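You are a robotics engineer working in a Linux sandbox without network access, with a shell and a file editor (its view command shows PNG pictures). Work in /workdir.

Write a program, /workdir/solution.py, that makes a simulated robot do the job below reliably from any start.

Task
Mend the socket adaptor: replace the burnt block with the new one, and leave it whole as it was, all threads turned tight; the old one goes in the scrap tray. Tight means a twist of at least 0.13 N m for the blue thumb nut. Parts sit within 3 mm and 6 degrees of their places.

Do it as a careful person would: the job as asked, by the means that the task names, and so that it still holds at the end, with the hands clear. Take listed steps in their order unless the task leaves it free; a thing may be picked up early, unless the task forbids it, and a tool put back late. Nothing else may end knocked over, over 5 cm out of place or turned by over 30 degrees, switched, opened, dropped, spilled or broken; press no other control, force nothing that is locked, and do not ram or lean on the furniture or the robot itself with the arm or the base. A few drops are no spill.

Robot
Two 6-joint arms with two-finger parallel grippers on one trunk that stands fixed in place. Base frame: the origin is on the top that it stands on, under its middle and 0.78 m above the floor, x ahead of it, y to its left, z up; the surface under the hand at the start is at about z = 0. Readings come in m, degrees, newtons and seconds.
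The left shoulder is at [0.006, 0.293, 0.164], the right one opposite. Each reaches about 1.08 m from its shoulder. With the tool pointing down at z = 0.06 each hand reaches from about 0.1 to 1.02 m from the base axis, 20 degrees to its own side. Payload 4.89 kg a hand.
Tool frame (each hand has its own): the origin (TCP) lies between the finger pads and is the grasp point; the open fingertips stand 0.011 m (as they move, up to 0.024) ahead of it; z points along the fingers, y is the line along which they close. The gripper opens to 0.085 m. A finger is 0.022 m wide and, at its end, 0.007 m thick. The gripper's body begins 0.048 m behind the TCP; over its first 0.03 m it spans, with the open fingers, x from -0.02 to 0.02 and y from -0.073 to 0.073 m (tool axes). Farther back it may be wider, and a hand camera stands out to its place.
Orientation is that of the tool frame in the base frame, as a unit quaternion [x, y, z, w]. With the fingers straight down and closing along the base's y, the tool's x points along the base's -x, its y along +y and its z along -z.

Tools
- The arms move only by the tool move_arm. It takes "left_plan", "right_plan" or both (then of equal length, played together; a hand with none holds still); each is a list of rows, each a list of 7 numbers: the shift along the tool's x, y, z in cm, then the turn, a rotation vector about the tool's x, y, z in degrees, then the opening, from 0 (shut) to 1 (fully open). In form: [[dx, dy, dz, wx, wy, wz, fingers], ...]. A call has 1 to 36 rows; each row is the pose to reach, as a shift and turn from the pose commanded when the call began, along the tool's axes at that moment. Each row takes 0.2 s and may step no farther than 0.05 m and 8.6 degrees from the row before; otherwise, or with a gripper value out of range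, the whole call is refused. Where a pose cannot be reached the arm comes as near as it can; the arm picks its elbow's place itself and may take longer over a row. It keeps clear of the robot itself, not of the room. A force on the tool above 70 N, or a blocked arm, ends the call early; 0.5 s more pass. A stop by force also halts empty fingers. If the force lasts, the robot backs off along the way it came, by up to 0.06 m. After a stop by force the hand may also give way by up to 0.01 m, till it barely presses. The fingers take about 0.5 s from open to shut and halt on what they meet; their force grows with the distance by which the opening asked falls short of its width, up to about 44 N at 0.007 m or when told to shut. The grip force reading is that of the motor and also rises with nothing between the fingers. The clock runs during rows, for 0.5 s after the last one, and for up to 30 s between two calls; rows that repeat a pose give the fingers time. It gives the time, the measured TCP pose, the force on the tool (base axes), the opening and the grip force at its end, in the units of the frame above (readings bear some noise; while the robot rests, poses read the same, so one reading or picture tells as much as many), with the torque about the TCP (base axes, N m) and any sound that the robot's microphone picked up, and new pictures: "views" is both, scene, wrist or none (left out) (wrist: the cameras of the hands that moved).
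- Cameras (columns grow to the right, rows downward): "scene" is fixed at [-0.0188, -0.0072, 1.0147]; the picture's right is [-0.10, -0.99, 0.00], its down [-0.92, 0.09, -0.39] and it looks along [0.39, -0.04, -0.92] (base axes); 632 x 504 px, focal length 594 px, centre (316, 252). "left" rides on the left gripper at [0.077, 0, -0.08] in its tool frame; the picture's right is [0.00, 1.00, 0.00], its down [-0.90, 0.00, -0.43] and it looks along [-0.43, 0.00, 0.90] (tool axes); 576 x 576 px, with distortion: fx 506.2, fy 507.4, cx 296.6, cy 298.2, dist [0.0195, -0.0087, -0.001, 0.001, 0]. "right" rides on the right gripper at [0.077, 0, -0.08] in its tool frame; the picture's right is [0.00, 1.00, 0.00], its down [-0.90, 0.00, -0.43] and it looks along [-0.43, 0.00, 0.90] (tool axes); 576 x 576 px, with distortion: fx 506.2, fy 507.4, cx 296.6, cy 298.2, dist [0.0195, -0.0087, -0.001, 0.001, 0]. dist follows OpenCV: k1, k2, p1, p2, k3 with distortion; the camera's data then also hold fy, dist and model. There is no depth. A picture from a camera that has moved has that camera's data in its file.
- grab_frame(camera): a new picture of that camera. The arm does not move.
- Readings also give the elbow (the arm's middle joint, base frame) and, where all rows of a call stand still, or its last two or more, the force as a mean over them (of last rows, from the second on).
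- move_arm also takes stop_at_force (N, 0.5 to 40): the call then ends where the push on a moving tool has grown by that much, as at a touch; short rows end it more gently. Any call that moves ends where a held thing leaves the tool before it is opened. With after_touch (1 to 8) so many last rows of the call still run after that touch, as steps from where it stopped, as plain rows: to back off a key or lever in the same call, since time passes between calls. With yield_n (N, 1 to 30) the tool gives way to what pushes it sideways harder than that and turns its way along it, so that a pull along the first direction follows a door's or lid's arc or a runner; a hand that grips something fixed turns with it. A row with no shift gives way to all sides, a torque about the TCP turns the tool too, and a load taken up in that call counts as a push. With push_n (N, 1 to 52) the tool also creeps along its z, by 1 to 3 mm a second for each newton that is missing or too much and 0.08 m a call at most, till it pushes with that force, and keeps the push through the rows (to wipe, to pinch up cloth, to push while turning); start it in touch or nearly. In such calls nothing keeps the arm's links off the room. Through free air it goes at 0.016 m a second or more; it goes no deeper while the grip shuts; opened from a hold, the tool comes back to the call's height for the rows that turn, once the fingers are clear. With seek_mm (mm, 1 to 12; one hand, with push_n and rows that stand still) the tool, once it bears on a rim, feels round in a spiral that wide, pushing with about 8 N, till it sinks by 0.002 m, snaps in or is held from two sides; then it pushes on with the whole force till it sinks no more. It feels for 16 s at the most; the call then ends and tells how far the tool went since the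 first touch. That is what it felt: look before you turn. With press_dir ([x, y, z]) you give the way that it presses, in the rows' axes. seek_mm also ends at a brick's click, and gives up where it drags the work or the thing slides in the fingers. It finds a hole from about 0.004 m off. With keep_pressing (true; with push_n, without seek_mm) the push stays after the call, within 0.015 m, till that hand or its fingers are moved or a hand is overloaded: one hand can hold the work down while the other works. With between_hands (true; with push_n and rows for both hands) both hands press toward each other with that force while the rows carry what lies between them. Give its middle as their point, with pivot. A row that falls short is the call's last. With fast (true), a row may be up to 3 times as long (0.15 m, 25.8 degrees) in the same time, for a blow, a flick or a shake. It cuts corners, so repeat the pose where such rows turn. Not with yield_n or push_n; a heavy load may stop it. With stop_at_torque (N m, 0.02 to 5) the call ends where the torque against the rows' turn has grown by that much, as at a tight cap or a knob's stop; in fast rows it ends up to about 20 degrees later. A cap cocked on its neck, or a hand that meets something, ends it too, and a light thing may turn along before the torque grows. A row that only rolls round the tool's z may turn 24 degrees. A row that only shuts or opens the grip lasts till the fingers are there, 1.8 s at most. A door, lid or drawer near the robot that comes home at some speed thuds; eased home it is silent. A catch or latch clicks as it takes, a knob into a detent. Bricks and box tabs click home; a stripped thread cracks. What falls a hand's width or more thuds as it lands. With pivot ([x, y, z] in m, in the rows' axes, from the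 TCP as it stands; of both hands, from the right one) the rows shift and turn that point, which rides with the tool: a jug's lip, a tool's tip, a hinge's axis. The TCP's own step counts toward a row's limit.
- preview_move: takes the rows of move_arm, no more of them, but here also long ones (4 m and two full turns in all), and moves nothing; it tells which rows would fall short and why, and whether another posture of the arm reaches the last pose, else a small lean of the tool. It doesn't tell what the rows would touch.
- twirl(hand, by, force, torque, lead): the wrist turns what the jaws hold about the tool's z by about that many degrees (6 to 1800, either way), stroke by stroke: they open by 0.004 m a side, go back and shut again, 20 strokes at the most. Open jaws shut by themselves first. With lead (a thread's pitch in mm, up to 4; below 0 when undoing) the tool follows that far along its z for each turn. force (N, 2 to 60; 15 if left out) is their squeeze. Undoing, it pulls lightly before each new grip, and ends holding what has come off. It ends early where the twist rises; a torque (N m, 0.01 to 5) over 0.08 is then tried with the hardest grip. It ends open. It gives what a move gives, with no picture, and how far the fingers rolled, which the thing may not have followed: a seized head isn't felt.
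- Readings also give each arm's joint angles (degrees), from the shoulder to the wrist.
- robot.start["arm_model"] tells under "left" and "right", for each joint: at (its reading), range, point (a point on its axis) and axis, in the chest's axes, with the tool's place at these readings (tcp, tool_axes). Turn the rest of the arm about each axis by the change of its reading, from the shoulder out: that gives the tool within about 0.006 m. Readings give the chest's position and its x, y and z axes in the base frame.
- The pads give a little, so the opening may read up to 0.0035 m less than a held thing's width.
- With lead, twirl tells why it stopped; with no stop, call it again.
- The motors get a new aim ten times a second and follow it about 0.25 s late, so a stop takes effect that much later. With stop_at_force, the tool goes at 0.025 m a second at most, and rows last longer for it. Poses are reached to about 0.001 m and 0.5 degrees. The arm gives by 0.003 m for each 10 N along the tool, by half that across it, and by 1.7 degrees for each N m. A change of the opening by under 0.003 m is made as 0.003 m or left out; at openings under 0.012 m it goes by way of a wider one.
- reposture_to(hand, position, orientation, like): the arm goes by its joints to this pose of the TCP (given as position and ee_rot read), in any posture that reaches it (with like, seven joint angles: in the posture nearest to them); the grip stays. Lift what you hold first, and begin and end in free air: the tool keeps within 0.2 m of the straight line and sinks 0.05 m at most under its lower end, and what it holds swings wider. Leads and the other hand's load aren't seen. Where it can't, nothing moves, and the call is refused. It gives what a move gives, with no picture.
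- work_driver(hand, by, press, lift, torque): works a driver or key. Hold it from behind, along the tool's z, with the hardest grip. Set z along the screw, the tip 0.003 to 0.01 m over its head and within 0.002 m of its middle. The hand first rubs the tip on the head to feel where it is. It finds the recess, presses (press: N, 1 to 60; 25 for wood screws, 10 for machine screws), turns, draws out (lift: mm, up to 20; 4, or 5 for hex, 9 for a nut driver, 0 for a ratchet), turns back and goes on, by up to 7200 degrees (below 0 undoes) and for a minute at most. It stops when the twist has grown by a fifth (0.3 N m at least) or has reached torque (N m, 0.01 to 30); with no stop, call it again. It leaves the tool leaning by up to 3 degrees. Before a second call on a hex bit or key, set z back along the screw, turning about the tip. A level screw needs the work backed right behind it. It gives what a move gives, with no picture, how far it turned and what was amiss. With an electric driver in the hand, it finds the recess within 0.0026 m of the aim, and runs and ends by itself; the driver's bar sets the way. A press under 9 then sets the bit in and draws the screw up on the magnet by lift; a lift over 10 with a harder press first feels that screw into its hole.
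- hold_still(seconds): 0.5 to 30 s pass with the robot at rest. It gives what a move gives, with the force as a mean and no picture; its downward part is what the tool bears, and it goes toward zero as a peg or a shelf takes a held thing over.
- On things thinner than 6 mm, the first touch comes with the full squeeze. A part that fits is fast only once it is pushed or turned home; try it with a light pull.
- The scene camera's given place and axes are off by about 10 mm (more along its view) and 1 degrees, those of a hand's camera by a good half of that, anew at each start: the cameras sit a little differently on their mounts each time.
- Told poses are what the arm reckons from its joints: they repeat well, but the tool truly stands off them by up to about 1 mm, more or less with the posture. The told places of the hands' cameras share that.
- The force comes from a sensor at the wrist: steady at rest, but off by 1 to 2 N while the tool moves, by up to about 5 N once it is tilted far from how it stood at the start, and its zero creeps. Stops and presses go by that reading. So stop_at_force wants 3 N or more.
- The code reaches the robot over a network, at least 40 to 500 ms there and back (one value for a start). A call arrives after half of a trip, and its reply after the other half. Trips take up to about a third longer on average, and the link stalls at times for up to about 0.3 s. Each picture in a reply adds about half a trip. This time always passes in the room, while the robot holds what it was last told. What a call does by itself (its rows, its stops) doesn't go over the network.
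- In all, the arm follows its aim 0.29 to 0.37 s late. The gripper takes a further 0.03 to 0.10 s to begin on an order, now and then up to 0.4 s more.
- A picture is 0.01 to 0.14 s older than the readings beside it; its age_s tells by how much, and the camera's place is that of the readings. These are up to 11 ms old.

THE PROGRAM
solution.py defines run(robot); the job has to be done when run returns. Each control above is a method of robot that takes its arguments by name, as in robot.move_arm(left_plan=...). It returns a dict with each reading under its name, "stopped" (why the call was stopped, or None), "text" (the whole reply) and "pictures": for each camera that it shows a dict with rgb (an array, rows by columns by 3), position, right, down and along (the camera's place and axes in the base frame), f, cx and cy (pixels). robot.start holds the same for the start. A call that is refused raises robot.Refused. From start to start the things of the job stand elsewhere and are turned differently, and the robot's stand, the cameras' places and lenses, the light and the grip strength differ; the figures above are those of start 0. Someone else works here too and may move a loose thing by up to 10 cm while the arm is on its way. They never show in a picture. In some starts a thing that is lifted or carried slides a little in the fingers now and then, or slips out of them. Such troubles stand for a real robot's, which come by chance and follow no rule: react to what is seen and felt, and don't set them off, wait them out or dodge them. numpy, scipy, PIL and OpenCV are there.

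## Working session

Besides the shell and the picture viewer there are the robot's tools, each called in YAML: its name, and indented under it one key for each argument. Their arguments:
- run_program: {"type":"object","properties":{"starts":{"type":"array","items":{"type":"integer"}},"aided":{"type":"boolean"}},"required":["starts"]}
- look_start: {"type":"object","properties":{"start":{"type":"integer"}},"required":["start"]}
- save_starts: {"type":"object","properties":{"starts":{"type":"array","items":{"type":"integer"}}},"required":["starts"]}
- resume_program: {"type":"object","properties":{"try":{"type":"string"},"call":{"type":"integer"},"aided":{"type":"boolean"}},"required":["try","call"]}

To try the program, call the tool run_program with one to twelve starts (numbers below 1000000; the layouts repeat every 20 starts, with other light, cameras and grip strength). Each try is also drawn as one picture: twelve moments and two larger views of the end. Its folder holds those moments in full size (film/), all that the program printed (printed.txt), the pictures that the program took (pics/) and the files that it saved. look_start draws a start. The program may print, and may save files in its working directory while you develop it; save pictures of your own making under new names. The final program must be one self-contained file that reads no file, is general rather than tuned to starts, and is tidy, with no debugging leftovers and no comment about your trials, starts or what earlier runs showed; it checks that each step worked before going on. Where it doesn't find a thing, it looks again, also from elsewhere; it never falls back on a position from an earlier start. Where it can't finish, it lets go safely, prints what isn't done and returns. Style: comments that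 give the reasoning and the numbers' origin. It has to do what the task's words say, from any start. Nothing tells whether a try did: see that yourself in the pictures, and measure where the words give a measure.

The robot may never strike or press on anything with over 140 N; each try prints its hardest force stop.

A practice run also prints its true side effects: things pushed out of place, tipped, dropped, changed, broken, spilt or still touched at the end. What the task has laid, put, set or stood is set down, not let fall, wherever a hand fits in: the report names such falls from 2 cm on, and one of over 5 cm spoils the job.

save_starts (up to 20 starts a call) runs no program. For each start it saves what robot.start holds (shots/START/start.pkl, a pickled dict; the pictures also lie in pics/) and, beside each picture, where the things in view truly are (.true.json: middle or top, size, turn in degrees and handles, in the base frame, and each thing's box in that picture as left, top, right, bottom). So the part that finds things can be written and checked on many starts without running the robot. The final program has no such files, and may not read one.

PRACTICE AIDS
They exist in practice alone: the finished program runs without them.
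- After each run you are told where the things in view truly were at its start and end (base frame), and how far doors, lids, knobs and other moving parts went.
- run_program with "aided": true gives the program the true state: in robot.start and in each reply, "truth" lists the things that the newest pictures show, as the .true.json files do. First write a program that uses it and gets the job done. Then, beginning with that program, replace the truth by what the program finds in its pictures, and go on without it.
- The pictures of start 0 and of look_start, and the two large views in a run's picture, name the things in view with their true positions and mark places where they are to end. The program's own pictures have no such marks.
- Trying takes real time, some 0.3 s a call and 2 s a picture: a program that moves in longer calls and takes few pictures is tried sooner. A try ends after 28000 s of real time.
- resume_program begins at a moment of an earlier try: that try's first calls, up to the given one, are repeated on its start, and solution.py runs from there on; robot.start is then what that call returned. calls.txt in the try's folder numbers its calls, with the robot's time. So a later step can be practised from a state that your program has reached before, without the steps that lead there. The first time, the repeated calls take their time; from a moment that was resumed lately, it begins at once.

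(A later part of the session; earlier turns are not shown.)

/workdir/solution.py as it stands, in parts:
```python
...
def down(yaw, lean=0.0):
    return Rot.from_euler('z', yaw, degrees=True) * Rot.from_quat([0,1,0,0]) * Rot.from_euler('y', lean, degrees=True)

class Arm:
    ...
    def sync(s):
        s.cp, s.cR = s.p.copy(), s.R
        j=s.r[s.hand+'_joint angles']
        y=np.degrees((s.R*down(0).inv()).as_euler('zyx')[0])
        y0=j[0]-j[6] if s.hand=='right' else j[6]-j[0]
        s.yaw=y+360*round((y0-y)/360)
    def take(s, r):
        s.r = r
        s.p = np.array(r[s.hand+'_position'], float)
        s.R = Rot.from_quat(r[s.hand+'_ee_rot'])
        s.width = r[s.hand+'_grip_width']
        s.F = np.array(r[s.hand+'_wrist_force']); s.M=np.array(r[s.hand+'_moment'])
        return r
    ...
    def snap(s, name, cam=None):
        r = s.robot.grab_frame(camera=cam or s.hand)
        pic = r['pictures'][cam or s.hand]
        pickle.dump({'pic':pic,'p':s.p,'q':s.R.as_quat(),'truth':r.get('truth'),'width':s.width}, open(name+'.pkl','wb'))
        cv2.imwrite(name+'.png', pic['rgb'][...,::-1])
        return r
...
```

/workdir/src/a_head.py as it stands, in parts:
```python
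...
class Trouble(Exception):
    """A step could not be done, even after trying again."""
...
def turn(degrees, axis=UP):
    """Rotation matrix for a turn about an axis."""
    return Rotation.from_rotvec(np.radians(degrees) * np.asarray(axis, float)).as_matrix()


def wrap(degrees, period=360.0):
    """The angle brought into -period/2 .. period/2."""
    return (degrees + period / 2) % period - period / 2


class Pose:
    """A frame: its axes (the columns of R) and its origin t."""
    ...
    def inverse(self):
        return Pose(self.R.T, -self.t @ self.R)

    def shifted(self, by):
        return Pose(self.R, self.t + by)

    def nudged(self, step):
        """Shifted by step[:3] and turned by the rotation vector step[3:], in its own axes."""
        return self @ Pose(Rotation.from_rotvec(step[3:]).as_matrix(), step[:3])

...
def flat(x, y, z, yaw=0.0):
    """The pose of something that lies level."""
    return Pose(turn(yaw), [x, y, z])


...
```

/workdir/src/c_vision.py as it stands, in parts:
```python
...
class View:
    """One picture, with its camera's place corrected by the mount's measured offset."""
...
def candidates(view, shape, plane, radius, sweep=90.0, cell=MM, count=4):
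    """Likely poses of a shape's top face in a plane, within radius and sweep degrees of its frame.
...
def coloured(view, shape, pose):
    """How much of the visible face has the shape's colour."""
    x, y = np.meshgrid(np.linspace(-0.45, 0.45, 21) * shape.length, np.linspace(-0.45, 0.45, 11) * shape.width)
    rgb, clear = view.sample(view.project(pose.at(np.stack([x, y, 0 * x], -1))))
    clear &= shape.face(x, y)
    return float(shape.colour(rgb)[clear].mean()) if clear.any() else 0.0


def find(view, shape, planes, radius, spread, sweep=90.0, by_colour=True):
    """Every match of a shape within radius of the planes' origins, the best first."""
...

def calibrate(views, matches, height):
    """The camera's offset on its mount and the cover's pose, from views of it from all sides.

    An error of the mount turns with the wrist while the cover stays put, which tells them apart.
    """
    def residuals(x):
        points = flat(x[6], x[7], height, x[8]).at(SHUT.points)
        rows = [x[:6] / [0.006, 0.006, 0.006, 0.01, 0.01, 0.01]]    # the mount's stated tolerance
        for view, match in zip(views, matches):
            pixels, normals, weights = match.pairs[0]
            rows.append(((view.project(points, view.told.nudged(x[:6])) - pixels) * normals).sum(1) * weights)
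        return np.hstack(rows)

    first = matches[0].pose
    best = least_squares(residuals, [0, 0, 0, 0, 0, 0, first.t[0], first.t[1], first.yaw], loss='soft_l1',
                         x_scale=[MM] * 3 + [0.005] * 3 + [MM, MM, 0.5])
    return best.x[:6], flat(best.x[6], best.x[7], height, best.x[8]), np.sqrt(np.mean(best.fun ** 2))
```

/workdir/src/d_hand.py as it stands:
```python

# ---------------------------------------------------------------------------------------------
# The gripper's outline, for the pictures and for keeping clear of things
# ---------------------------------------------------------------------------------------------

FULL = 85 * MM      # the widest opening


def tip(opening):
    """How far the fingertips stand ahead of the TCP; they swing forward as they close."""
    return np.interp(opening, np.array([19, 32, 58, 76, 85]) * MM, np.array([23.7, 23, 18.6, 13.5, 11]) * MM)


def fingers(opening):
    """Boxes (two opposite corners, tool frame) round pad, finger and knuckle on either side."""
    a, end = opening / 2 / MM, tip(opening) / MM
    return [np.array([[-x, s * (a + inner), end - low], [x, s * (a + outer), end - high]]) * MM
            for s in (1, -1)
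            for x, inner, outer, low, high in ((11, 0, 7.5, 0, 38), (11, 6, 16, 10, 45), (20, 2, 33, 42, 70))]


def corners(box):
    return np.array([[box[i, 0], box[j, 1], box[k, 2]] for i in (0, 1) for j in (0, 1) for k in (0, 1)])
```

```bash
cd /workdir; cat >> src/d_hand.py <<'EOF'

def hand_points(opening):
    """Points on the undersides of fingers, body and camera, in the tool frame."""
    knuckles = 58 + 0.18 * opening / MM     # the body spans 73 mm a side with the fingers open
    body = [[[-20, -knuckles, -48], [20, knuckles, -75]], [[-40, -74, -75], [40, 74, -99]],
            [[40, -30, -55], [108, 30, -99]]]
    points = []
    for box in fingers(opening) + list(np.array(body) * MM):
        x, y = np.meshgrid(*(np.linspace(a, b, int(abs(b - a) / (8 * MM)) + 2) for a, b in box.T[:2]))
        points.append(np.column_stack([x.ravel(), y.ravel(), np.full(x.size, box[0, 2])]))
    return np.vstack(points)


Obstacle = namedtuple('Obstacle', 'top length width')      # a box that reaches down from its top's frame


def walls(top, length, width, thickness):
    """The four walls of an open box."""
    return ([Obstacle(top @ flat(0, s * (width - thickness) / 2, 0), length, thickness) for s in (1, -1)]
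            + [Obstacle(top @ flat(s * (length - thickness) / 2, 0, 0), thickness, width) for s in (1, -1)])


def clearance(points, obstacles):
    """The least gap between sets of points (the last axis but one) and the obstacles."""
    gap = np.ones(points.shape[:-2])
    for top, length, width in obstacles:
        q = top.inverse().at(points)
        beside = np.maximum(abs(q[..., 0]) - length / 2, abs(q[..., 1]) - width / 2)
        gap = np.minimum(gap, np.maximum(beside, q[..., 2]).min(-1))
    return gap

EOF
cat > src/e_arm.py <<'EOF'

# ---------------------------------------------------------------------------------------------
# Moving
# ---------------------------------------------------------------------------------------------

class Slipped(Exception):
    """What the fingers held has left them."""


class Arm:
    """One arm, moved to poses in the base frame."""

    WRIST = 169.0       # the last joint is used up to here; its range is 175 degrees either way
    GIVE = 0.3 * MM     # the arm yields this much along the tool for each newton

    def __init__(self, robot, side):
        self.robot, self.side = robot, side
        self.foot = np.array(robot.start['chest position']) + robot.start['arm_model'][side]['point'][0]
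        self.read(robot.start)
        self.opening = self.width
        self.held_width = None
        # Rows count from the pose last commanded, which is not told. It is tracked in aim.
        self.aim, self.readings = self.pose, 1

    def read(self, reply):
        side = self.side
        self.pose = Pose(Rotation.from_quat(reply[side + '_ee_rot']).as_matrix(), reply[side + '_position'])
        self.force, self.moment = np.array(reply[side + '_wrist_force']), np.array(reply[side + '_moment'])
        self.width, self.wrist = reply[side + '_grip_width'], reply[side + '_joint angles'][6]
        self.stopped = reply['stopped']

    def play(self, steps, free=False, **options):
        """Run rows of (pose, opening). free: the hand ends without touching anything fixed."""
        rows = []
        for pose, opening in steps:
            shift = self.aim.inverse() @ pose
            rows.append([*(shift.t * 100).tolist(), *Rotation.from_matrix(shift.R).as_rotvec(degrees=True).tolist(),
                         float(np.clip(opening / FULL, 0, 1))])
        self.read(self.robot.move_arm(**{self.side + '_plan': rows}, **options))
        self.aim, self.opening = steps[-1]
        if self.stopped or 'push_n' in options:
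            self.aim, self.readings = self.pose, 1
        elif free:
            # The joints stick and slip by half a millimetre, so the readings are averaged.
            self.readings = min(self.readings + 1, 5)
            error = self.aim.inverse() @ self.pose
            self.aim = self.aim.nudged(np.r_[error.t, Rotation.from_matrix(error.R).as_rotvec()] / self.readings)
        if self.held_width and self.opening == 0 and self.width < self.held_width - 4 * MM:
            self.held_width = None
            raise Slipped()

    def wrist_at(self, goal, roll):
        """The wrist's angle after rolling to goal; the shoulder's swing adds to it."""
        now, then = (np.degrees(np.arctan2(*(p - self.foot)[1::-1])) for p in (self.aim.t, goal.t))
        return self.wrist + wrap(then - now) - roll

    def roll_to(self, goal):
        """The way round to goal's yaw that keeps the wrist within its range."""
        roll = wrap(goal.yaw - self.aim.yaw)
        return min((roll, roll - np.copysign(360, roll)),
                   key=lambda way: max(abs(self.wrist_at(goal, way)), self.WRIST))

    def can_turn_to(self, goal):
        return abs(self.wrist_at(goal, self.roll_to(goal))) < self.WRIST - 4

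    def move(self, goal, opening=None, roll=None, step=35 * MM, rate=23.0, rest=1, **options):
        """Go straight to goal, by at most step and rate degrees of roll a row. Tells whether it was stopped."""
        opening = self.opening if opening is None else opening
        roll = self.roll_to(goal) if roll is None else roll
        start = self.aim
        lean = Rotation.from_matrix((turn(roll) @ start.R).T @ goal.R).as_rotvec()
        distance, leaning = np.linalg.norm(goal.t - start.t), np.degrees(np.linalg.norm(lean))
        if distance > 3 * MM or leaning > 1 or start.tilt > 1:
            rate = min(rate, 8.0)       # only a pure roll may exceed 8.6 degrees a row
        count = int(max(distance / step, (abs(roll) + leaning) / rate)) + 1
        steps = [(Pose(turn(roll * s) @ start.R @ Rotation.from_rotvec(lean * s).as_matrix(),
                       start.t + s * (goal.t - start.t)), opening) for s in np.arange(1, count + 1) / count]
        steps += steps[-1:] * rest
        for first in range(0, len(steps), 36):
            self.play(steps[first:first + 36], **options)
            if self.stopped:
                return True
        return False

    def go(self, goal, opening=None, **options):
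        """A move through free air, which has to arrive."""
        if self.move(goal, opening, free=True, **options):
            raise Trouble('the arm was stopped on its way: %s' % self.stopped)
        if np.linalg.norm(self.pose.t - goal.t) > 6 * MM:
            raise Trouble('the arm cannot reach %s' % np.round(goal.t, 3))

    def feel(self, goal, force=4.0):
        """Go to goal slowly and stop at a touch. Tells whether there was one."""
        return self.move(goal, step=5 * MM, rest=0, stop_at_force=force)

    def grip(self, opening):
        if opening > 0:
            self.held_width = None
        self.play([(self.aim, opening)])

    def roll(self, degrees, rise=0.0, **options):
        """Turn about the upright tool's axis, anticlockwise from above, and rise evenly."""
        goal = down(self.aim.t + rise * UP, self.aim.yaw + degrees)
        return self.move(goal, roll=degrees, rest=0, **options)

    def rest(self):
        """A reading at rest, where the force sensor is steady."""
        self.read(self.robot.hold_still(seconds=0.5))

EOF
cat > src/f_job.py <<'EOF'

# ---------------------------------------------------------------------------------------------
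# The job
# ---------------------------------------------------------------------------------------------

# How far a pose may be off in a fit (m, rad): lying at a known height, and free to lie anyhow.
LEVEL = (0.003, 0.003, 0, 0, 0, 0.05)
LOOSE = (0.003, 0.003, 0.005, 0.05, 0.05, 0.05)
GAP = 6 * MM        # between an open finger and the part
TRIES = 6

Grip = namedtuple('Grip', 'tool width opening plain')      # plain: upright and across the part


class Part:
    """A loose thing and where it was last seen."""

    def __init__(self, shape, pose=None):
        self.shape, self.pose = shape, pose


class Job:
    def __init__(self, robot):
        self.robot = robot
        self.arm = Arm(robot, 'right')
        self.mount = np.zeros(6)
        self.base = self.board = None       # the base's rim and the board's top
        self.parts = []                     # those whose place is known or was known
        self.held = self.grasp = None       # the part in the fingers and its pose in the tool frame
        self.doing = 'finding the adaptor'

    # ----- looking -----------------------------------------------------------------------------

    def look(self):
        """A picture from the hand. A held part lies in front of the fingers, so then they hide nothing."""
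        picture = self.robot.grab_frame(camera='right')['pictures']['right']
        hidden = [] if self.held else [self.arm.pose.at(corners(box)) for box in fingers(self.arm.width)]
        return View(picture, self.mount, hidden)

    def overviews(self, middle, yaws=(0, 90, 180, -90)):
        """Pictures of about 0.4 m round a point, from one side after the other."""
        for yaw in yaws:
            # 0.36 m up the hand is over everything on the bench.
            goal = down(np.r_[middle[:2], 0.36] + turn(yaw) @ [-0.10, 0, 0], yaw)
            if self.arm.can_turn_to(goal):
                self.travel(goal, FULL)
                yield self.look()

    def spot_adaptor(self, view, middle, radius):
        """The closed adaptor in a wide picture. The blue nuts tell it from the leaflet's drawing."""
        plane = flat(middle[0], middle[1], 9 * MM - BOARD_TOP + TOP[COVER])     # the table is near z = 0
        for start in candidates(view, SHUT, plane, radius, 90.0, 2 * MM, count=12):
            found = fit([view], SHUT, start, (0.01, 0.01, 0.01, 0.02, 0.02, 0.1))
            nuts = [coloured(view, NUT, found.pose @ flat(end * STUD, 0, 10 * MM)) for end in (1, -1)]
            if found.score > 0.6 and min(nuts) > 0.4:
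                return found.pose
        return None

    def find_adaptor(self):
        """Its rough pose, and a wide picture of the bench round it."""
        places = [(0.35, 0.0), (0.35, 0.3), (0.35, -0.3)]       # a sweep over the bench within reach
        guess = self.spot_adaptor(View(self.robot.start['pictures']['scene']), (0.4, 0.0), 0.45)
        if guess is not None:
            places.insert(0, guess.t[:2] + [0, -0.03])
        for yaws in ((0,), (90, -90)):
            for place in places:
                for view in self.overviews(place, yaws):
                    pose = self.spot_adaptor(view, place, 0.25)
                    if pose is not None:
                        return pose, view
        raise Trouble('the adaptor was not found')

    def survey(self):
        """Find the adaptor, measure the camera's mount on it, and find the other things."""
        arm = self.arm
        rough, wide = self.find_adaptor()
        along = rough.yaw % 180         # its long axis, pointing to the left
        rough = flat(*rough.t, along)
        views, matches = [], []
        for yaw, height in ((-180, 0.12), (-90, 0.085), (0, 0.12), (90, 0.085)):
            goal = down(rough.t + height * UP, along + yaw)
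            if arm.can_turn_to(goal):
                self.travel(goal, FULL)
                view = self.look()
                for match in find(view, SHUT, [rough], 0.025, (0.01, 0.01, 0.01, 0.03, 0.03, 0.1), sweep=8)[:1]:
                    views.append(view)
                    matches.append(match)
        if len(views) < 3:
            raise Trouble('the adaptor was not seen clearly from close by')
        _, cover, _ = calibrate(views, matches, np.mean([match.pose.t[2] for match in matches]))

        # Pictures cannot tell the cover's height from the camera's own, so the fingertips feel it.
        # The camera may be off by 10 mm, which sets the stretch that is felt through.
        touch = down(cover.t + tip(0) * UP, arm.aim.yaw)
        arm.go(touch.shifted(22 * MM * UP), 0.0)
        arm.rest()
        zero = arm.force[2]
        if not arm.feel(touch.shifted(-12 * MM * UP), force=3.0):
            raise Trouble('the cover was not felt where it was seen')
        arm.rest()
        height = arm.pose.t[2] - tip(0) - arm.GIVE * max(0.0, arm.force[2] - zero) * 0
        self.mount, cover, misfit = calibrate(views, matches, height)
        if misfit > 1.0:
            raise Trouble('the pictures of the adaptor do not agree')
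        self.base = cover.shifted(-TOP[COVER] * UP)

        self.cover, self.plate, self.burnt = (Part(shape, self.seat(shape)) for shape in (COVER, PLATE, BURNT))
        self.nuts = [Part(NUT, self.seat(NUT, end)) for end in (-1, 1)]
        self.new, self.tray = Part(NEW), Part(TRAY)
        self.parts = [self.cover, self.plate, self.burnt, self.new, self.tray] + self.nuts
        wide.camera = wide.told.nudged(self.mount)
        self.map_bench(wide)
        for view in self.overviews(self.base.t):
            if self.board is not None and self.new.pose is not None and self.tray.pose is not None:
                return
            self.map_bench(view)
        raise Trouble('the board, the new block or the scrap tray was not found')

    def map_bench(self, view):
        """Note where a wide picture shows the board, the new block and the tray."""
        top = self.base.shifted(BOARD_TOP * UP)
        if self.board is None:
            for match in find(view, BOARD, [top, top @ flat(0, 0, 0, 90)], 0.12, LEVEL, sweep=3)[:1]:
                self.board = match.pose
        for part in (self.new, self.tray):
            pose = self.anywhere(view, part)
            part.pose = part.pose if pose is None else pose

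    def seat(self, shape, end=0):
        """Where a part belongs on the base."""
        return self.base @ flat(end * STUD, 0, TOP[shape])

    def floor(self):
        return self.base.t[2] + BOARD_TOP

    def settled(self, pose):
        """A fit that leans by less than its noise of 2 degrees stands for a level part."""
        return flat(*pose.t, pose.yaw) if pose.tilt < 2.0 else pose

    def near(self, view, part, radius=12 * MM):
        """The part's pose, if the picture shows it about where it was."""
        shape = part.shape
        # The nut's round, chamfered top gives no depth, and close to the hand it mirrors grey.
        spread = LEVEL[:2] + (0,) * 4 if shape.round else LOOSE
        for match in find(view, shape, [part.pose], radius, spread, sweep=10, by_colour=not shape.round)[:1]:
            return self.settled(match.pose)
        return None

    def anywhere(self, view, part):
        """The part's pose, wherever the picture shows it: on the bench or on top of the adaptor."""
        shape, camera = part.shape, view.camera
        z = self.floor() + shape.height
        ahead = camera.R[:, 2] * (camera.t[2] - z) / -camera.R[2, 2]
        middle = camera.t + 1.1 * ahead * [1, 1, 0] + ahead * UP
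        spread = LEVEL[:2] + (0,) * 4 if shape.round else LOOSE
        matches = find(view, shape, [flat(*middle)], 0.72 * np.linalg.norm(ahead), spread)
        if not matches and shape is not TRAY:
            planes = [self.base.shifted(z * UP) for z in np.arange(-20, 80, 20) * MM]
            matches = find(view, shape, planes, 0.09, spread)
        return self.settled(matches[0].pose) if matches else None

    def locate(self, part):
        """Look at a part from above, searching if it has gone. Gives the way to grip it."""
        for _ in range(TRIES):
            grip = self.plan_grip(part)
            self.travel(down(self.above(grip.tool.t), grip.tool.yaw), grip.opening)
            view = self.look()
            pose = self.near(view, part)
            if pose is not None:
                part.pose = pose
                return self.plan_grip(part)
            pose = self.anywhere(view, part)
            part.pose = self.search(part) if pose is None else pose
        raise Trouble('the %s could not be made out from close by' % part.shape.name)

    def search(self, part):
        for middle in (part.pose.t, self.board.t):
            for view in self.overviews(middle):
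                pose = self.anywhere(view, part)
                if pose is not None:
                    return pose
        raise Trouble('the %s was not found' % part.shape.name)

    def measure_base(self):
        """Look at the open base from the side; it has a millimetre of play in its stand."""
        for side in (-90, 90):
            self.travel(down(self.base.at([0, -np.sign(side) * -0.02, 0.11]), self.base.yaw + side), FULL)
            view = self.look()
            for match in find(view, BASE, [self.base], 4 * MM, LEVEL, sweep=2)[:1]:
                self.base = match.pose
                return view
        raise Trouble('the base was not seen clearly')

    # ----- planning ----------------------------------------------------------------------------

    def obstacles(self, but=None, margin=0.0):
        """Everything that the hand could meet; loose parts are taken larger by margin."""
        boxes = [Obstacle(self.base.shifted(CRADLE_TOP * UP), *CRADLE)]
        boxes += walls(self.base, BASE.length, BASE.width, 2.5 * MM)
        boxes += [Obstacle(self.base @ flat(end * STUD, 0, STUD_TOP), 9 * MM, 9 * MM) for end in (1, -1)]
        for part in self.parts:
            if part is not but and part is not self.held and part.pose is not None:
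                size = part.shape.length + 2 * margin, part.shape.width + 2 * margin
                boxes += walls(part.pose, *size, 5 * MM + margin) if part is self.tray else [Obstacle(part.pose, *size)]
        # Behind the board the leaflet leans away at about 55 degrees, with tall things beside it.
        edge = self.board.at(corners(np.array([[-1, -1, 0], [1, 1, 0]]) * [0.2, 0.16, 0]))[:, 0].max()
        boxes += [Obstacle(flat(edge + back + 0.5, 0, top), 1.0, 3.0)
                  for back, top in ((0.025, 0.04), (0.055, 0.08), (0.085, 0.12), (0.11, 0.28))]
        return boxes

    def plan_grip(self, part):
        """Of all ways to take a part, the plainest one that leaves the hand room."""
        shape, obstacles = part.shape, self.obstacles(but=part)
        if shape.round:
            ways = [(0.0, yaw, shape.width, shape.depth) for yaw in range(0, 360, 15)]
        else:
            ways = [(share * shape.length, yaw, shape.width, shape.depth)
                    for share in (0, 0.15, -0.15, 0.3, -0.3) for yaw in (0, 180)]
        best, best_merit = None, -np.inf
        for shift, yaw, width, depth in ways:
            for gap in (GAP, GAP / 2):
                tool = part.pose @ down([shift, 0, tip(width) - depth], yaw)
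                if not self.arm.can_turn_to(tool):
                    continue
                room = clearance(tool.at(hand_points(width + 2 * gap)), obstacles)
                # Room counts up to 8 mm; each millimetre of it is worth 20 mm of grip off the middle.
                merit = (min(room, 8 * MM) - abs(shift) / 20 - (GAP - gap) / 2
                         - 1e-6 * abs(self.arm.roll_to(tool)))
                if merit > best_merit:
                    best, best_merit, best_room = Grip(tool, width, width + 2 * gap, True), merit, room
        if best_room < 0:
            raise Trouble('there is no room to grip the %s' % shape.name)
        return best

    def free_place(self, part):
        """A place on the board for the held part, near the adaptor but with room all round."""
        shape = part.shape
        obstacles = self.obstacles(but=part, margin=20 * MM)
        x, y = np.meshgrid(np.arange(-0.2, 0.2, 0.01), np.arange(-0.16, 0.16, 0.01))
        places = self.board.at(np.column_stack([x.ravel(), y.ravel(), np.full(x.size, shape.height)]))
        x, y = np.meshgrid(np.linspace(-0.5, 0.5, 9) * shape.length, np.linspace(-0.5, 0.5, 5) * shape.width)
        underside = np.column_stack([x.ravel(), y.ravel(), np.full(x.size, -shape.height)])
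        best, best_merit = None, -np.inf
        for yaw in self.base.yaw + np.arange(0, 360, 90):
            lying = flat(0, 0, 0, yaw)
            tool = lying @ self.grasp.inverse()
            points = np.vstack([lying.at(underside), tool.at(hand_points(shape.width + 2 * GAP))])
            room = clearance(places[:, None] + points, obstacles)
            on_board = abs(self.board.inverse().at(places[:, None] + lying.at(underside)))[..., :2]
            room = np.minimum(room, 2 * ([BOARD.length / 2, BOARD.width / 2] - on_board).min((1, 2)))
            # Room counts up to 25 mm; beyond that, the shortest carry and the least roll win.
            merit = (np.minimum(room, 25 * MM) - np.linalg.norm((places - self.base.t)[:, :2], axis=1) / 30
                     - 2e-5 * abs(self.arm.roll_to(tool.shifted(self.base.t))))
            for index in np.argsort(-merit)[:20]:
                if merit[index] > best_merit and self.arm.can_turn_to(tool.shifted(places[index])):
                    best, best_merit, best_room = lying.shifted(places[index]), merit[index], room[index]
        if best is None or best_room < 0:
            raise Trouble('there is no free place for the %s' % shape.name)
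        return best

    # ----- carrying ----------------------------------------------------------------------------

    def above(self, point):
        """The point over this one at which the hand and its load clear the studs and nuts by 12 mm."""
        hanging = tip(0)
        if self.held:
            shape = self.held.shape
            box = np.array([[-shape.length / 2, -shape.width / 2, -shape.height], [shape.length / 2, shape.width / 2, 0]])
            hanging = max(hanging, self.grasp.at(corners(box))[:, 2].max())
        return np.r_[point[:2], self.base.t[2] + TOP[NUT] + THREAD + 12 * MM + hanging]

    def rise(self, height):
        if self.arm.aim.t[2] < height - MM:
            self.arm.go(Pose(self.arm.aim.R, np.r_[self.arm.aim.t[:2], height]), step=25 * MM)

    def travel(self, goal, opening=None):
        """Up, across and down to a pose in free air."""
        arm = self.arm
        self.rise(goal.t[2] if self.base is None else max(goal.t[2], self.above(goal.t)[2]))
        arm.go(goal, opening)

    def pick(self, part):
        """Take a part, wherever it lies, and lift it clear."""
        arm = self.arm
        for _ in range(TRIES):
            grip = self.locate(part)
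            self.travel(Pose(grip.tool.R, self.above(grip.tool.t)), grip.opening)
            # The last 45 mm are felt through, in case something has been put in the way.
            if arm.aim.t[2] > grip.tool.t[2] + 60 * MM:
                arm.go(grip.tool.shifted(45 * MM * UP))
            if arm.feel(grip.tool):
                continue
            pose = self.near(self.look(), part, radius=5 * MM)
            if pose is None or np.linalg.norm((pose.t - part.pose.t)[:2]) > 2.5 * MM:
                continue
            if self.shut_on(part, grip.width):
                self.rise(self.above(arm.aim.t)[2])
                return
        raise Trouble('the %s could not be taken' % part.shape.name)

    def shut_on(self, part, width):
        """Shut the fingers; they have the part if they stop at its width (the pads give 3.5 mm)."""
        arm, opening = self.arm, self.arm.opening
        arm.grip(0.0)
        if not -4 * MM < arm.width - width < 2 * MM:
            arm.grip(opening)
            return False
        arm.held_width, self.held = arm.width, part
        self.grasp = arm.pose.inverse() @ part.pose
        if part.shape.round:
            self.grasp = down([self.grasp.t[0], 0, self.grasp.t[2]], 0)
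        return True

    def check_grasp(self):
        """Measure how the part lies in the fingers now. Tells whether that is good for fitting it."""
        shape, tool = self.held.shape, self.arm.pose
        view, expected = self.look(), tool @ self.grasp
        spread = (0.003, 0.001, 0, 0, 0.1, 0) if shape.round else (0.003, 0.002, 0.003, 0.02, 0.1, 0.03)
        matches = find(view, shape, [expected], 12 * MM, spread, sweep=4, by_colour=False)
        if not matches:
            return False
        pose = matches[0].pose
        moved = np.linalg.norm(pose.t - expected.t)
        if shape.round:
            self.grasp = tool.inverse() @ Pose(expected.R, pose.t)
            return moved < 1.5 * MM and pose.tilt < 6
        self.grasp = tool.inverse() @ self.settled(pose)
        return pose.tilt < 5

    def let_go(self):
        arm, part = self.arm, self.held
        part.pose = self.settled(arm.pose @ self.grasp)
        arm.grip(min(FULL, arm.width + 2 * GAP))
        self.held = None

    def set_down(self, pose):
        """Lower the held part until it stands, about at pose, and let go."""
        arm = self.arm
        tool = pose @ self.grasp.inverse()
        self.travel(Pose(tool.R, self.above(tool.t)))
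        arm.go(tool.shifted(35 * MM * UP))
        arm.feel(tool.shifted(-15 * MM * UP), force=3.0)
        self.let_go()

    def park(self, part):
        self.set_down(self.free_place(part))
        return True

    def carry(self, part, put):
        """Take a part and put it somewhere; start afresh if it slips or does not go there."""
        for _ in range(TRIES):
            try:
                if self.held is not part:
                    self.pick(part)
                if put(part):
                    return
            except Slipped:
                print('The %s slipped out of the fingers.' % part.shape.name)
                self.held = None
                part.pose = flat(*self.arm.pose.t[:2], self.floor() + part.shape.height, self.arm.pose.yaw)
        raise Trouble('the %s could not be put in its place' % part.shape.name)

    def scrap(self, part):
        """Set the held part down in the middle of the tray, which is looked at again on the way."""
        arm, tray = self.arm, self.tray
        for _ in range(TRIES):
            inside = tray.pose.shifted((TRAY_FLOOR - TRAY.height + part.shape.height) * UP)
            inside, tool = self.either_way(inside)
            # From 50 mm to one side the block in the fingers does not hide the tray.
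            self.travel(Pose(tool.R, self.above(tool.at([-0.04, 0, 0])) + 0.04 * UP))
            view = self.look()
            pose = self.near(view, tray)
            if pose is None:
                pose = self.anywhere(view, tray)
                tray.pose = self.search(tray) if pose is None else pose
                continue
            tray.pose = pose
            self.set_down(self.either_way(pose.shifted((TRAY_FLOOR - TRAY.height + part.shape.height) * UP))[0])
            self.travel(down(self.above(arm.aim.t), arm.aim.yaw), FULL)
            view = self.look()
            poses = self.near(view, tray), self.near(view, part)
            if any(pose is None for pose in poses):
                return False
            tray.pose, part.pose = poses
            return self.in_tray(part)
        raise Trouble('the scrap tray could not be made out')

    def in_tray(self, part):
        x, y, z = (self.tray.pose.inverse() @ part.pose).t
        return abs(x) < TRAY.length / 2 - 10 * MM and abs(y) < TRAY.width / 2 - 10 * MM and z < 4 * MM

    def either_way(self, pose):
        """A part looks the same from both ends: the pose, and the tool's for it, that needs less roll."""
        ways = [(way, way @ self.grasp.inverse()) for way in (pose, pose @ flat(0, 0, 0, 180))]
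        return min(ways, key=lambda way: abs(self.arm.roll_to(way[1])) + 999 * (not self.arm.can_turn_to(way[1])))

    def offsets(self):
        """Where to try a part that must go on within about 1.5 mm: the middle, then a ring round it."""
        return [np.zeros(3)] + [turn(angle) @ [1.3 * MM, 0, 0] for angle in (0, 180, 90, 270)]

    def put_on(self, part):
        """Lower the held block, plate or cover over its pegs. Tells whether it is seated."""
        arm, shape = self.arm, part.shape
        for offset in self.offsets():
            tool = self.either_way(self.seat(shape))[1]
            self.travel(Pose(tool.R, self.above(tool.t)))
            if not self.check_grasp():
                break
            tool = self.either_way(self.seat(shape))[1].shifted(offset)
            arm.go(Pose(tool.R, self.above(tool.t) - 8 * MM * UP))
            arm.feel(tool.shifted(-4 * MM * UP), force=5.0)
            # On top of its pegs a part stands at least 7 mm too high.
            if arm.pose.t[2] < tool.t[2] + 3 * MM:
                self.let_go()
                return self.is_seated(part)
        self.park(part)
        self.measure_base()
        return False

    def is_seated(self, part):
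        """Look from the side whether a part lies level and fully down in its place."""
        if part is self.cover:
            self.travel(down(self.base.at([0, -0.02, 0.13]), self.base.yaw - 90), FULL)
            view = self.look()
        else:
            view = self.measure_base()
        pose = self.near(view, part)
        if pose is None:
            return False
        part.pose, off = pose, self.seat(part.shape).inverse() @ pose
        return np.hypot(*off.t[:2]) < 2.7 * MM and abs(off.t[2]) < 2.5 * MM and off.tilt < 2.5 and abs(wrap(off.yaw, 180)) < 4

    # ----- the nuts ----------------------------------------------------------------------------

    def nut_grip(self, nut):
        """Where the TCP goes for turning a nut: the fingertips stay 2 mm over the cover."""
        return nut.pose.t + (tip(NUT.width) - NUT.depth) * UP

    def wind(self, wrist):
        """Open a little and roll to this angle of the wrist, for a new stroke."""
        self.arm.grip(NUT.width + 2 * 5 * MM)
        self.arm.roll(self.arm.wrist - wrist, free=True)

    def undo(self, nut):
        """Turn a nut off its stud and lift it clear."""
        arm = self.arm
        for _ in range(TRIES):
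            grip = self.locate(nut)
            if arm.feel(down(self.nut_grip(nut), arm.aim.yaw)):
                continue
            break
        stroke = 2 * arm.WRIST - 6
        undone = 0.0
        for _ in range(14):
            self.wind(stroke / 2)
            zero = arm.force[2]
            if not self.shut_on(nut, NUT.width):
                raise Trouble('the fingers do not find the nut')
            rise = min(PITCH * stroke / 360, max(0.0, THREAD + 0.5 * MM - undone))
            arm.roll(stroke, rise)
            undone += PITCH * stroke / 360
            nut.pose = nut.pose.shifted(rise * UP)
            if undone > THREAD - 0.3 * MM:
                # A nut that still holds lifts the adaptor, which weighs 2 N.
                here = arm.aim
                arm.move(here.shifted(3 * MM * UP))
                arm.rest()
                if arm.force[2] > zero - 0.9:
                    arm.move(here.shifted(12 * MM * UP), step=4 * MM)
                    self.rise(self.above(here.t)[2])
                    return
                arm.move(here)
            self.held = None
        raise Trouble('a nut does not come off')

    def start_nut(self, nut, end):
        """Set the held nut on a stud and turn it until it has sunk to the thread."""
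        arm = self.arm
        stud = self.cover.pose @ flat(0, 0, 0, 180 * (abs(wrap(self.cover.pose.yaw - self.base.yaw)) > 90))
        top = np.r_[stud.at([end * STUD, 0, 0])[:2], self.seat(NUT).t[2] + THREAD]
        for offset in self.offsets():
            yaw = arm.aim.yaw + arm.wrist_at(down(top, 0), 0) + 120      # leaves room for a long stroke
            self.travel(down(self.above(top), yaw))
            if not self.check_grasp():
                break
            tool = flat(*(top + offset), yaw) @ self.grasp.inverse()
            arm.go(tool.shifted(11 * MM * UP))
            arm.feel(tool.shifted(-1 * MM * UP))
            # The nut's bore finds the stud's chamfer as it turns under a light push.
            arm.roll(-140, push_n=3.0)
            if arm.pose.t[2] < tool.t[2] + 2 * MM:
                self.let_go()
                nut.pose = flat(*nut.pose.t[:2], top[2])
                return True
        self.park(nut)
        return False

    def run_down(self, nut):
        """Turn a started nut down and tighten it."""
        arm = self.arm
        stroke = 2 * arm.WRIST - 6
        lowest = self.seat(NUT).t[2]
        turned = 0.0
        pose = self.near(self.look(), nut, radius=3 * MM)
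        nut.pose = nut.pose if pose is None else pose
        for _ in range(12):
            arm.move(down(self.nut_grip(nut), arm.aim.yaw), rest=0)
            self.wind(-stroke / 2)
            arm.grip(0.0)
            before = arm.wrist
            sink = min(PITCH * stroke / 360, nut.pose.t[2] - lowest)
            # A stop comes 0.3 s late and the twist grows by 0.009 N m a degree, so the last turns are slow.
            rate = 23.0 if nut.pose.t[2] - sink > lowest + 1.2 * MM else 8.0
            stopped = arm.roll(-stroke, -sink, rate=rate, stop_at_torque=0.12)
            turned += arm.wrist - before
            nut.pose = nut.pose.shifted(-sink * (arm.wrist - before) / stroke * UP)
            if stopped and self.tighten(nut):
                print('turned', turned)
                arm.grip(NUT.width + 2 * 5 * MM)
                nut.pose = flat(*nut.pose.t[:2], lowest)
                return
        raise Trouble('a nut does not come tight')

    def tighten(self, nut):
        """Turn in small steps, reading the twist at rest. Tells whether it reached TIGHT."""
        arm = self.arm
        arm.grip(NUT.width + 2 * 5 * MM)
        arm.move(down(self.nut_grip(nut), arm.aim.yaw), rest=0)
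        self.wind(min(arm.wrist, 40.0))
        zero = []
        for _ in range(3):
            arm.rest()
            zero.append(arm.moment[2])
        arm.grip(0.0)
        twist, turned = 0.0, 0.0
        while turned < 110 and (turned < 60 or twist > 0.08):
            step = float(np.clip((0.24 - twist) / 0.012, 3, 10))
            arm.move(down(arm.aim.t, arm.aim.yaw - step), rest=2)
            twist, turned = arm.moment[2] - np.mean(zero), turned + step
            if twist > 0.22:
                arm.rest()
                if arm.moment[2] - np.mean(zero) > 0.21:
                    print('A nut is tight at %.2f N m.' % twist)
                    return True
        return False

    # ----- the whole ---------------------------------------------------------------------------

    def clear_left_arm(self):
        """The left hand starts over the work; it waits high up in front of its own shoulder."""
        left = Arm(self.robot, 'left')
        left.go(Pose(left.aim.R, np.r_[left.aim.t[:2], 0.45]))
        left.go(Pose(left.aim.R, np.r_[left.foot[:2] + [0.36, 0.12], 0.45]))

    def mend(self):
        self.clear_left_arm()
        self.survey()
        for nut in self.nuts:
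            self.doing = 'taking off a nut'
            self.undo(nut)
            self.carry(nut, self.park)
        for part, put in ((self.cover, self.park), (self.plate, self.park), (self.burnt, self.scrap)):
            self.doing = 'taking off the ' + part.shape.name
            self.carry(part, put)
        self.measure_base()
        for part in (self.new, self.plate, self.cover):
            self.doing = 'putting on the ' + part.shape.name
            self.carry(part, self.put_on)
        for nut, end in zip(self.nuts, (-1, 1)):
            self.doing = 'putting on a nut'
            self.carry(nut, lambda part: self.start_nut(part, end))
            self.run_down(nut)
        self.rise(0.3)


def run(robot):
    job = Job(robot)
    try:
        job.mend()
        print('Done.')
    except Trouble as trouble:
        print('Not finished: stopped while %s, because %s.' % (job.doing, trouble))
EOF
cat > src/z_debug.py <<'EOF'

# ---- development only ----
import pickle as _pk, traceback as _tb, time as _time
class _Spy:
    def __init__(s, robot):
        s._r=robot; s.start=robot.start; s.Refused=robot.Refused; s.n=0; s.truth=robot.start.get('truth'); s.last=robot.start; s.job=None; s.log=[]; s.f=open('log.txt','w')
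    def say(s,*a):
        print(*a,file=s.f,flush=True)
    def __getattr__(s,name):
        fn=getattr(s._r,name)
        def call(**kw):
            r=fn(**kw); s.n+=1
            if name=='grab_frame':
                s.truth=r.get('truth'); j=s.job; cam=kw['camera']; pic=dict(r['pictures'][cam]); pic['png']=cv2.imencode('.png',pic.pop('rgb'))[1]
                _pk.dump({'pic':pic,'p':j.arm.pose.t,'q':Rotation.from_matrix(j.arm.pose.R).as_quat(),'width':j.arm.width,'truth':s.truth,'mount':j.mount,'held':j.held and j.held.shape.name,'doing':j.doing,
                          'base':j.base and (j.base.R,j.base.t),'grasp':j.grasp and (j.grasp.R,j.grasp.t)},open('p%03d.pkl'%s.n,'wb'))
                s.say(s.n,'PIC',' '.join('%s%s y%d t%d;'%(t['name'].split()[-2][:3]+t['name'].split()[-1][:3],np.round(np.array(t['centre'])*1000).astype(int).tolist(),t['yaw'],t['tilt']) for t in (s.truth or []) if 'centre' in t and any(k in t['name'] for k in('block','adaptor','nut','plate','tray'))))
            else:
                s.last=r; h='left' if 'left_plan' in kw else 'right'
                R=Pose(Rotation.from_quat(r[h+'_ee_rot']).as_matrix(),r[h+'_position'])
                extra=[l for l in r['text'].split('\n') if not l.startswith(('left','right','chest','clock','stopped'))]
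                s.say(s.n,'%.0fs'%r['clock'],name[:4],len(kw.get(h+'_plan',[])),{k:v for k,v in kw.items() if 'plan' not in k} or '',np.round(R.t*1000,1).tolist(),'y%.1f t%.1f'%(R.yaw,R.tilt),'w%.1f'%(r[h+'_grip_width']*1000),'F',list(r[h+'_wrist_force']),'Mz',r[h+'_moment'][2],'j7',r[h+'_joint angles'][6],('STOP '+r['stopped'][:90]) if r['stopped'] else '',extra or '')
            return r
        return call
def _fmt(x):
    if isinstance(x,Pose): return '%s y%.1f t%.1f'%(np.round(x.t*1000,1).tolist(),x.yaw,x.tilt)
    if isinstance(x,Part): return x.shape.name
    if isinstance(x,Shape): return x.name
    if isinstance(x,Grip): return 'Grip '+_fmt(x.tool)+' op%.0f'%(x.opening*1000)
    if isinstance(x,Found): return '%s s%.2f v%.2f'%(_fmt(x.pose),x.score,x.seen)
    if isinstance(x,View): return 'view'
    if isinstance(x,(list,tuple)): return '['+', '.join(_fmt(y) for y in x[:2])+']'
    if isinstance(x,(bool,np.bool_,type(None),int,float,str)): return str(x)
    if isinstance(x,np.ndarray): return str(np.round(x,4).tolist())
    return ''
_run=run
_SPY=[None]
def _trace(owner,name,args=True):
    get=(lambda: owner[name]) if isinstance(owner,dict) else (lambda: getattr(owner,name))
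    fn=get()
    def w(*a,**k):
        t0=_time.process_time()
        try: r=fn(*a,**k)
        except Exception as e:
            _SPY[0].say('   !!',name,repr(e)); raise
        dt=_time.process_time()-t0
        _SPY[0].say('   >>',name,' '.join(_fmt(x) for x in a if isinstance(x,(Part,Shape))),'->',_fmt(r),('grasp '+_fmt(a[0].grasp)) if name in('check_grasp','shut_on') and a[0].grasp else '','(%.1fs)'%dt if dt>1.5 and name in('find','free_place','plan_grip') else '')
        return r
    if isinstance(owner,dict): owner[name]=w
    else: setattr(owner,name,w)
for _n in ('find','calibrate'): _trace(globals(),_n)
for _n in ('spot_adaptor','plan_grip','free_place','shut_on','check_grasp','put_on','is_seated','scrap','start_nut','tighten','search','pick','undo','run_down'):
    if hasattr(Job,_n): _trace(Job,_n)
_init=Job.__init__
def _init2(self,robot):
    robot.job=self; _init(self,robot)
Job.__init__=_init2
def run(robot):
    spy=_SPY[0]=_Spy(robot)
    try: _run(spy)
    except Exception: print(_tb.format_exc()[-1500:])
    print('calls',spy.n,'clock',spy.last['clock'])
EOF
cat > build.sh <<'EOF'
#!/bin/bash
cd /workdir
cat src/[a-y]_*.py > solution.py
[ "$1" = final ] || cat src/z_debug.py >> solution.py
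python3 -m py_compile solution.py && wc -l solution.py
EOF
chmod +x build.sh; ./build.sh; python3 -m pyflakes solution.py 2>&1 | head
```

```text
1183 solution.py
python3.13: No module named pyflakes
```

```bash
cd /workdir; python3 - <<'EOF'
s=open('src/f_job.py').read()
s=s.replace('''        for view in self.overviews(self.base.t):
            if self.board is not None and self.new.pose is not None and self.tray.pose is not None:
                return
            self.map_bench(view)
        raise Trouble('the board, the new block or the scrap tray was not found')
''','''        more = self.overviews(self.base.t)
        while self.board is None or self.new.pose is None or self.tray.pose is None:
            view = next(more, None)
            if view is None:
                raise Trouble('the board, the new block or the scrap tray was not found')
            self.map_bench(view)
''')
s=s.replace('''            if self.arm.can_turn_to(goal):
                self.travel(goal, FULL)
                yield''','''            if self.arm.can_turn_to(goal):
                self.travel(goal, None if self.held else FULL)
                yield''')
open('src/f_job.py','w').write(s)
EOF
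./build.sh
```

```text
1184 solution.py
```

run_program:
  starts: [22]
  aided: true

```text
start 22: the program ran to its end; ended at 779 s after 367 calls; force stops 0; side effects: none; picture: runs/013_start22/film.png
truly, at the start (base frame, m): new block middle [0.315, -0.145, 0.02], turned -90.0 degrees; socket adaptor cover middle [0.335, 0.04, 0.079], turned -90.0 degrees; blue thumb nut middle [0.335, 0.096, 0.102], turned -90.0 degrees; blue thumb nut middle [0.335, -0.016, 0.102], turned -90.0 degrees; scrap tray top [0.42, -0.145, 0.013], turned -90.0 degrees; spray head middle [0.624, -0.415, 0.111], turned 152.0 degrees; heat dial middle [0.674, -0.214, 0.101], turned to 0.0 degrees (shut 0.0, open 270.0); spray nozzle middle [0.668, -0.438, 0.199], turned to 90.0 degrees (shut 0.0, open 90.0); red iron middle [0.692, -0.171, 0.129], turned 150.0 degrees; leaflet middle [0.63, 0.15, 0.133], turned -90.0 degrees; purple spray bottle middle [0.621, -0.414, 0.081], turned 152.0 degrees; scrap tray middle [0.42, -0.145, 0.023], turned -90.0 degrees; socket adaptor base middle [0.335, 0.04, 0.06], turned -90.0 degrees
truly, at the end (base frame, m): new block middle [0.335, 0.042, 0.064], turned -91.0 degrees; red guard plate middle [0.334, 0.042, 0.079], turned 90.0 degrees; socket adaptor cover middle [0.335, 0.042, 0.079], turned -91.0 degrees; blue thumb nut middle [0.335, 0.097, 0.102], turned -147.0 degrees; blue thumb nut middle [0.334, -0.015, 0.102], turned 34.0 degrees; burnt block middle [0.42, -0.142, 0.024], turned -90.0 degrees; socket adaptor base middle [0.335, 0.041, 0.06], turned -91.0 degrees; socket repair board middle [0.345, -0.019, 0.028], turned -90.0 degrees; leaflet middle [0.63, 0.15, 0.133], turned -90.0 degrees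; scrap tray middle [0.42, -0.144, 0.023], turned -90.0 degrees
truly, parts that move: heat dial turns from 0 (shut) to 270 (open) degrees: 0 at the start, 0 to 0 on the way, 0 at the end; spray nozzle turns from 0 (shut) to 90 (open) degrees: 90 at the start, 90 to 90 on the way, 90 at the end; left brass key turns from -60 (shut) to 60 (open) degrees: -60 at the start, -60 to -60 on the way, -60 at the end; right brass key turns from -60 (shut) to 60 (open) degrees: -60 at the start, -60 to -60 on the way, -60 at the end
A nut is tight at 0.36 N m.
turned 2147.7
A nut is tight at 0.30 N m.
turned 2161.2
Done.
calls 367 clock 779.2
```

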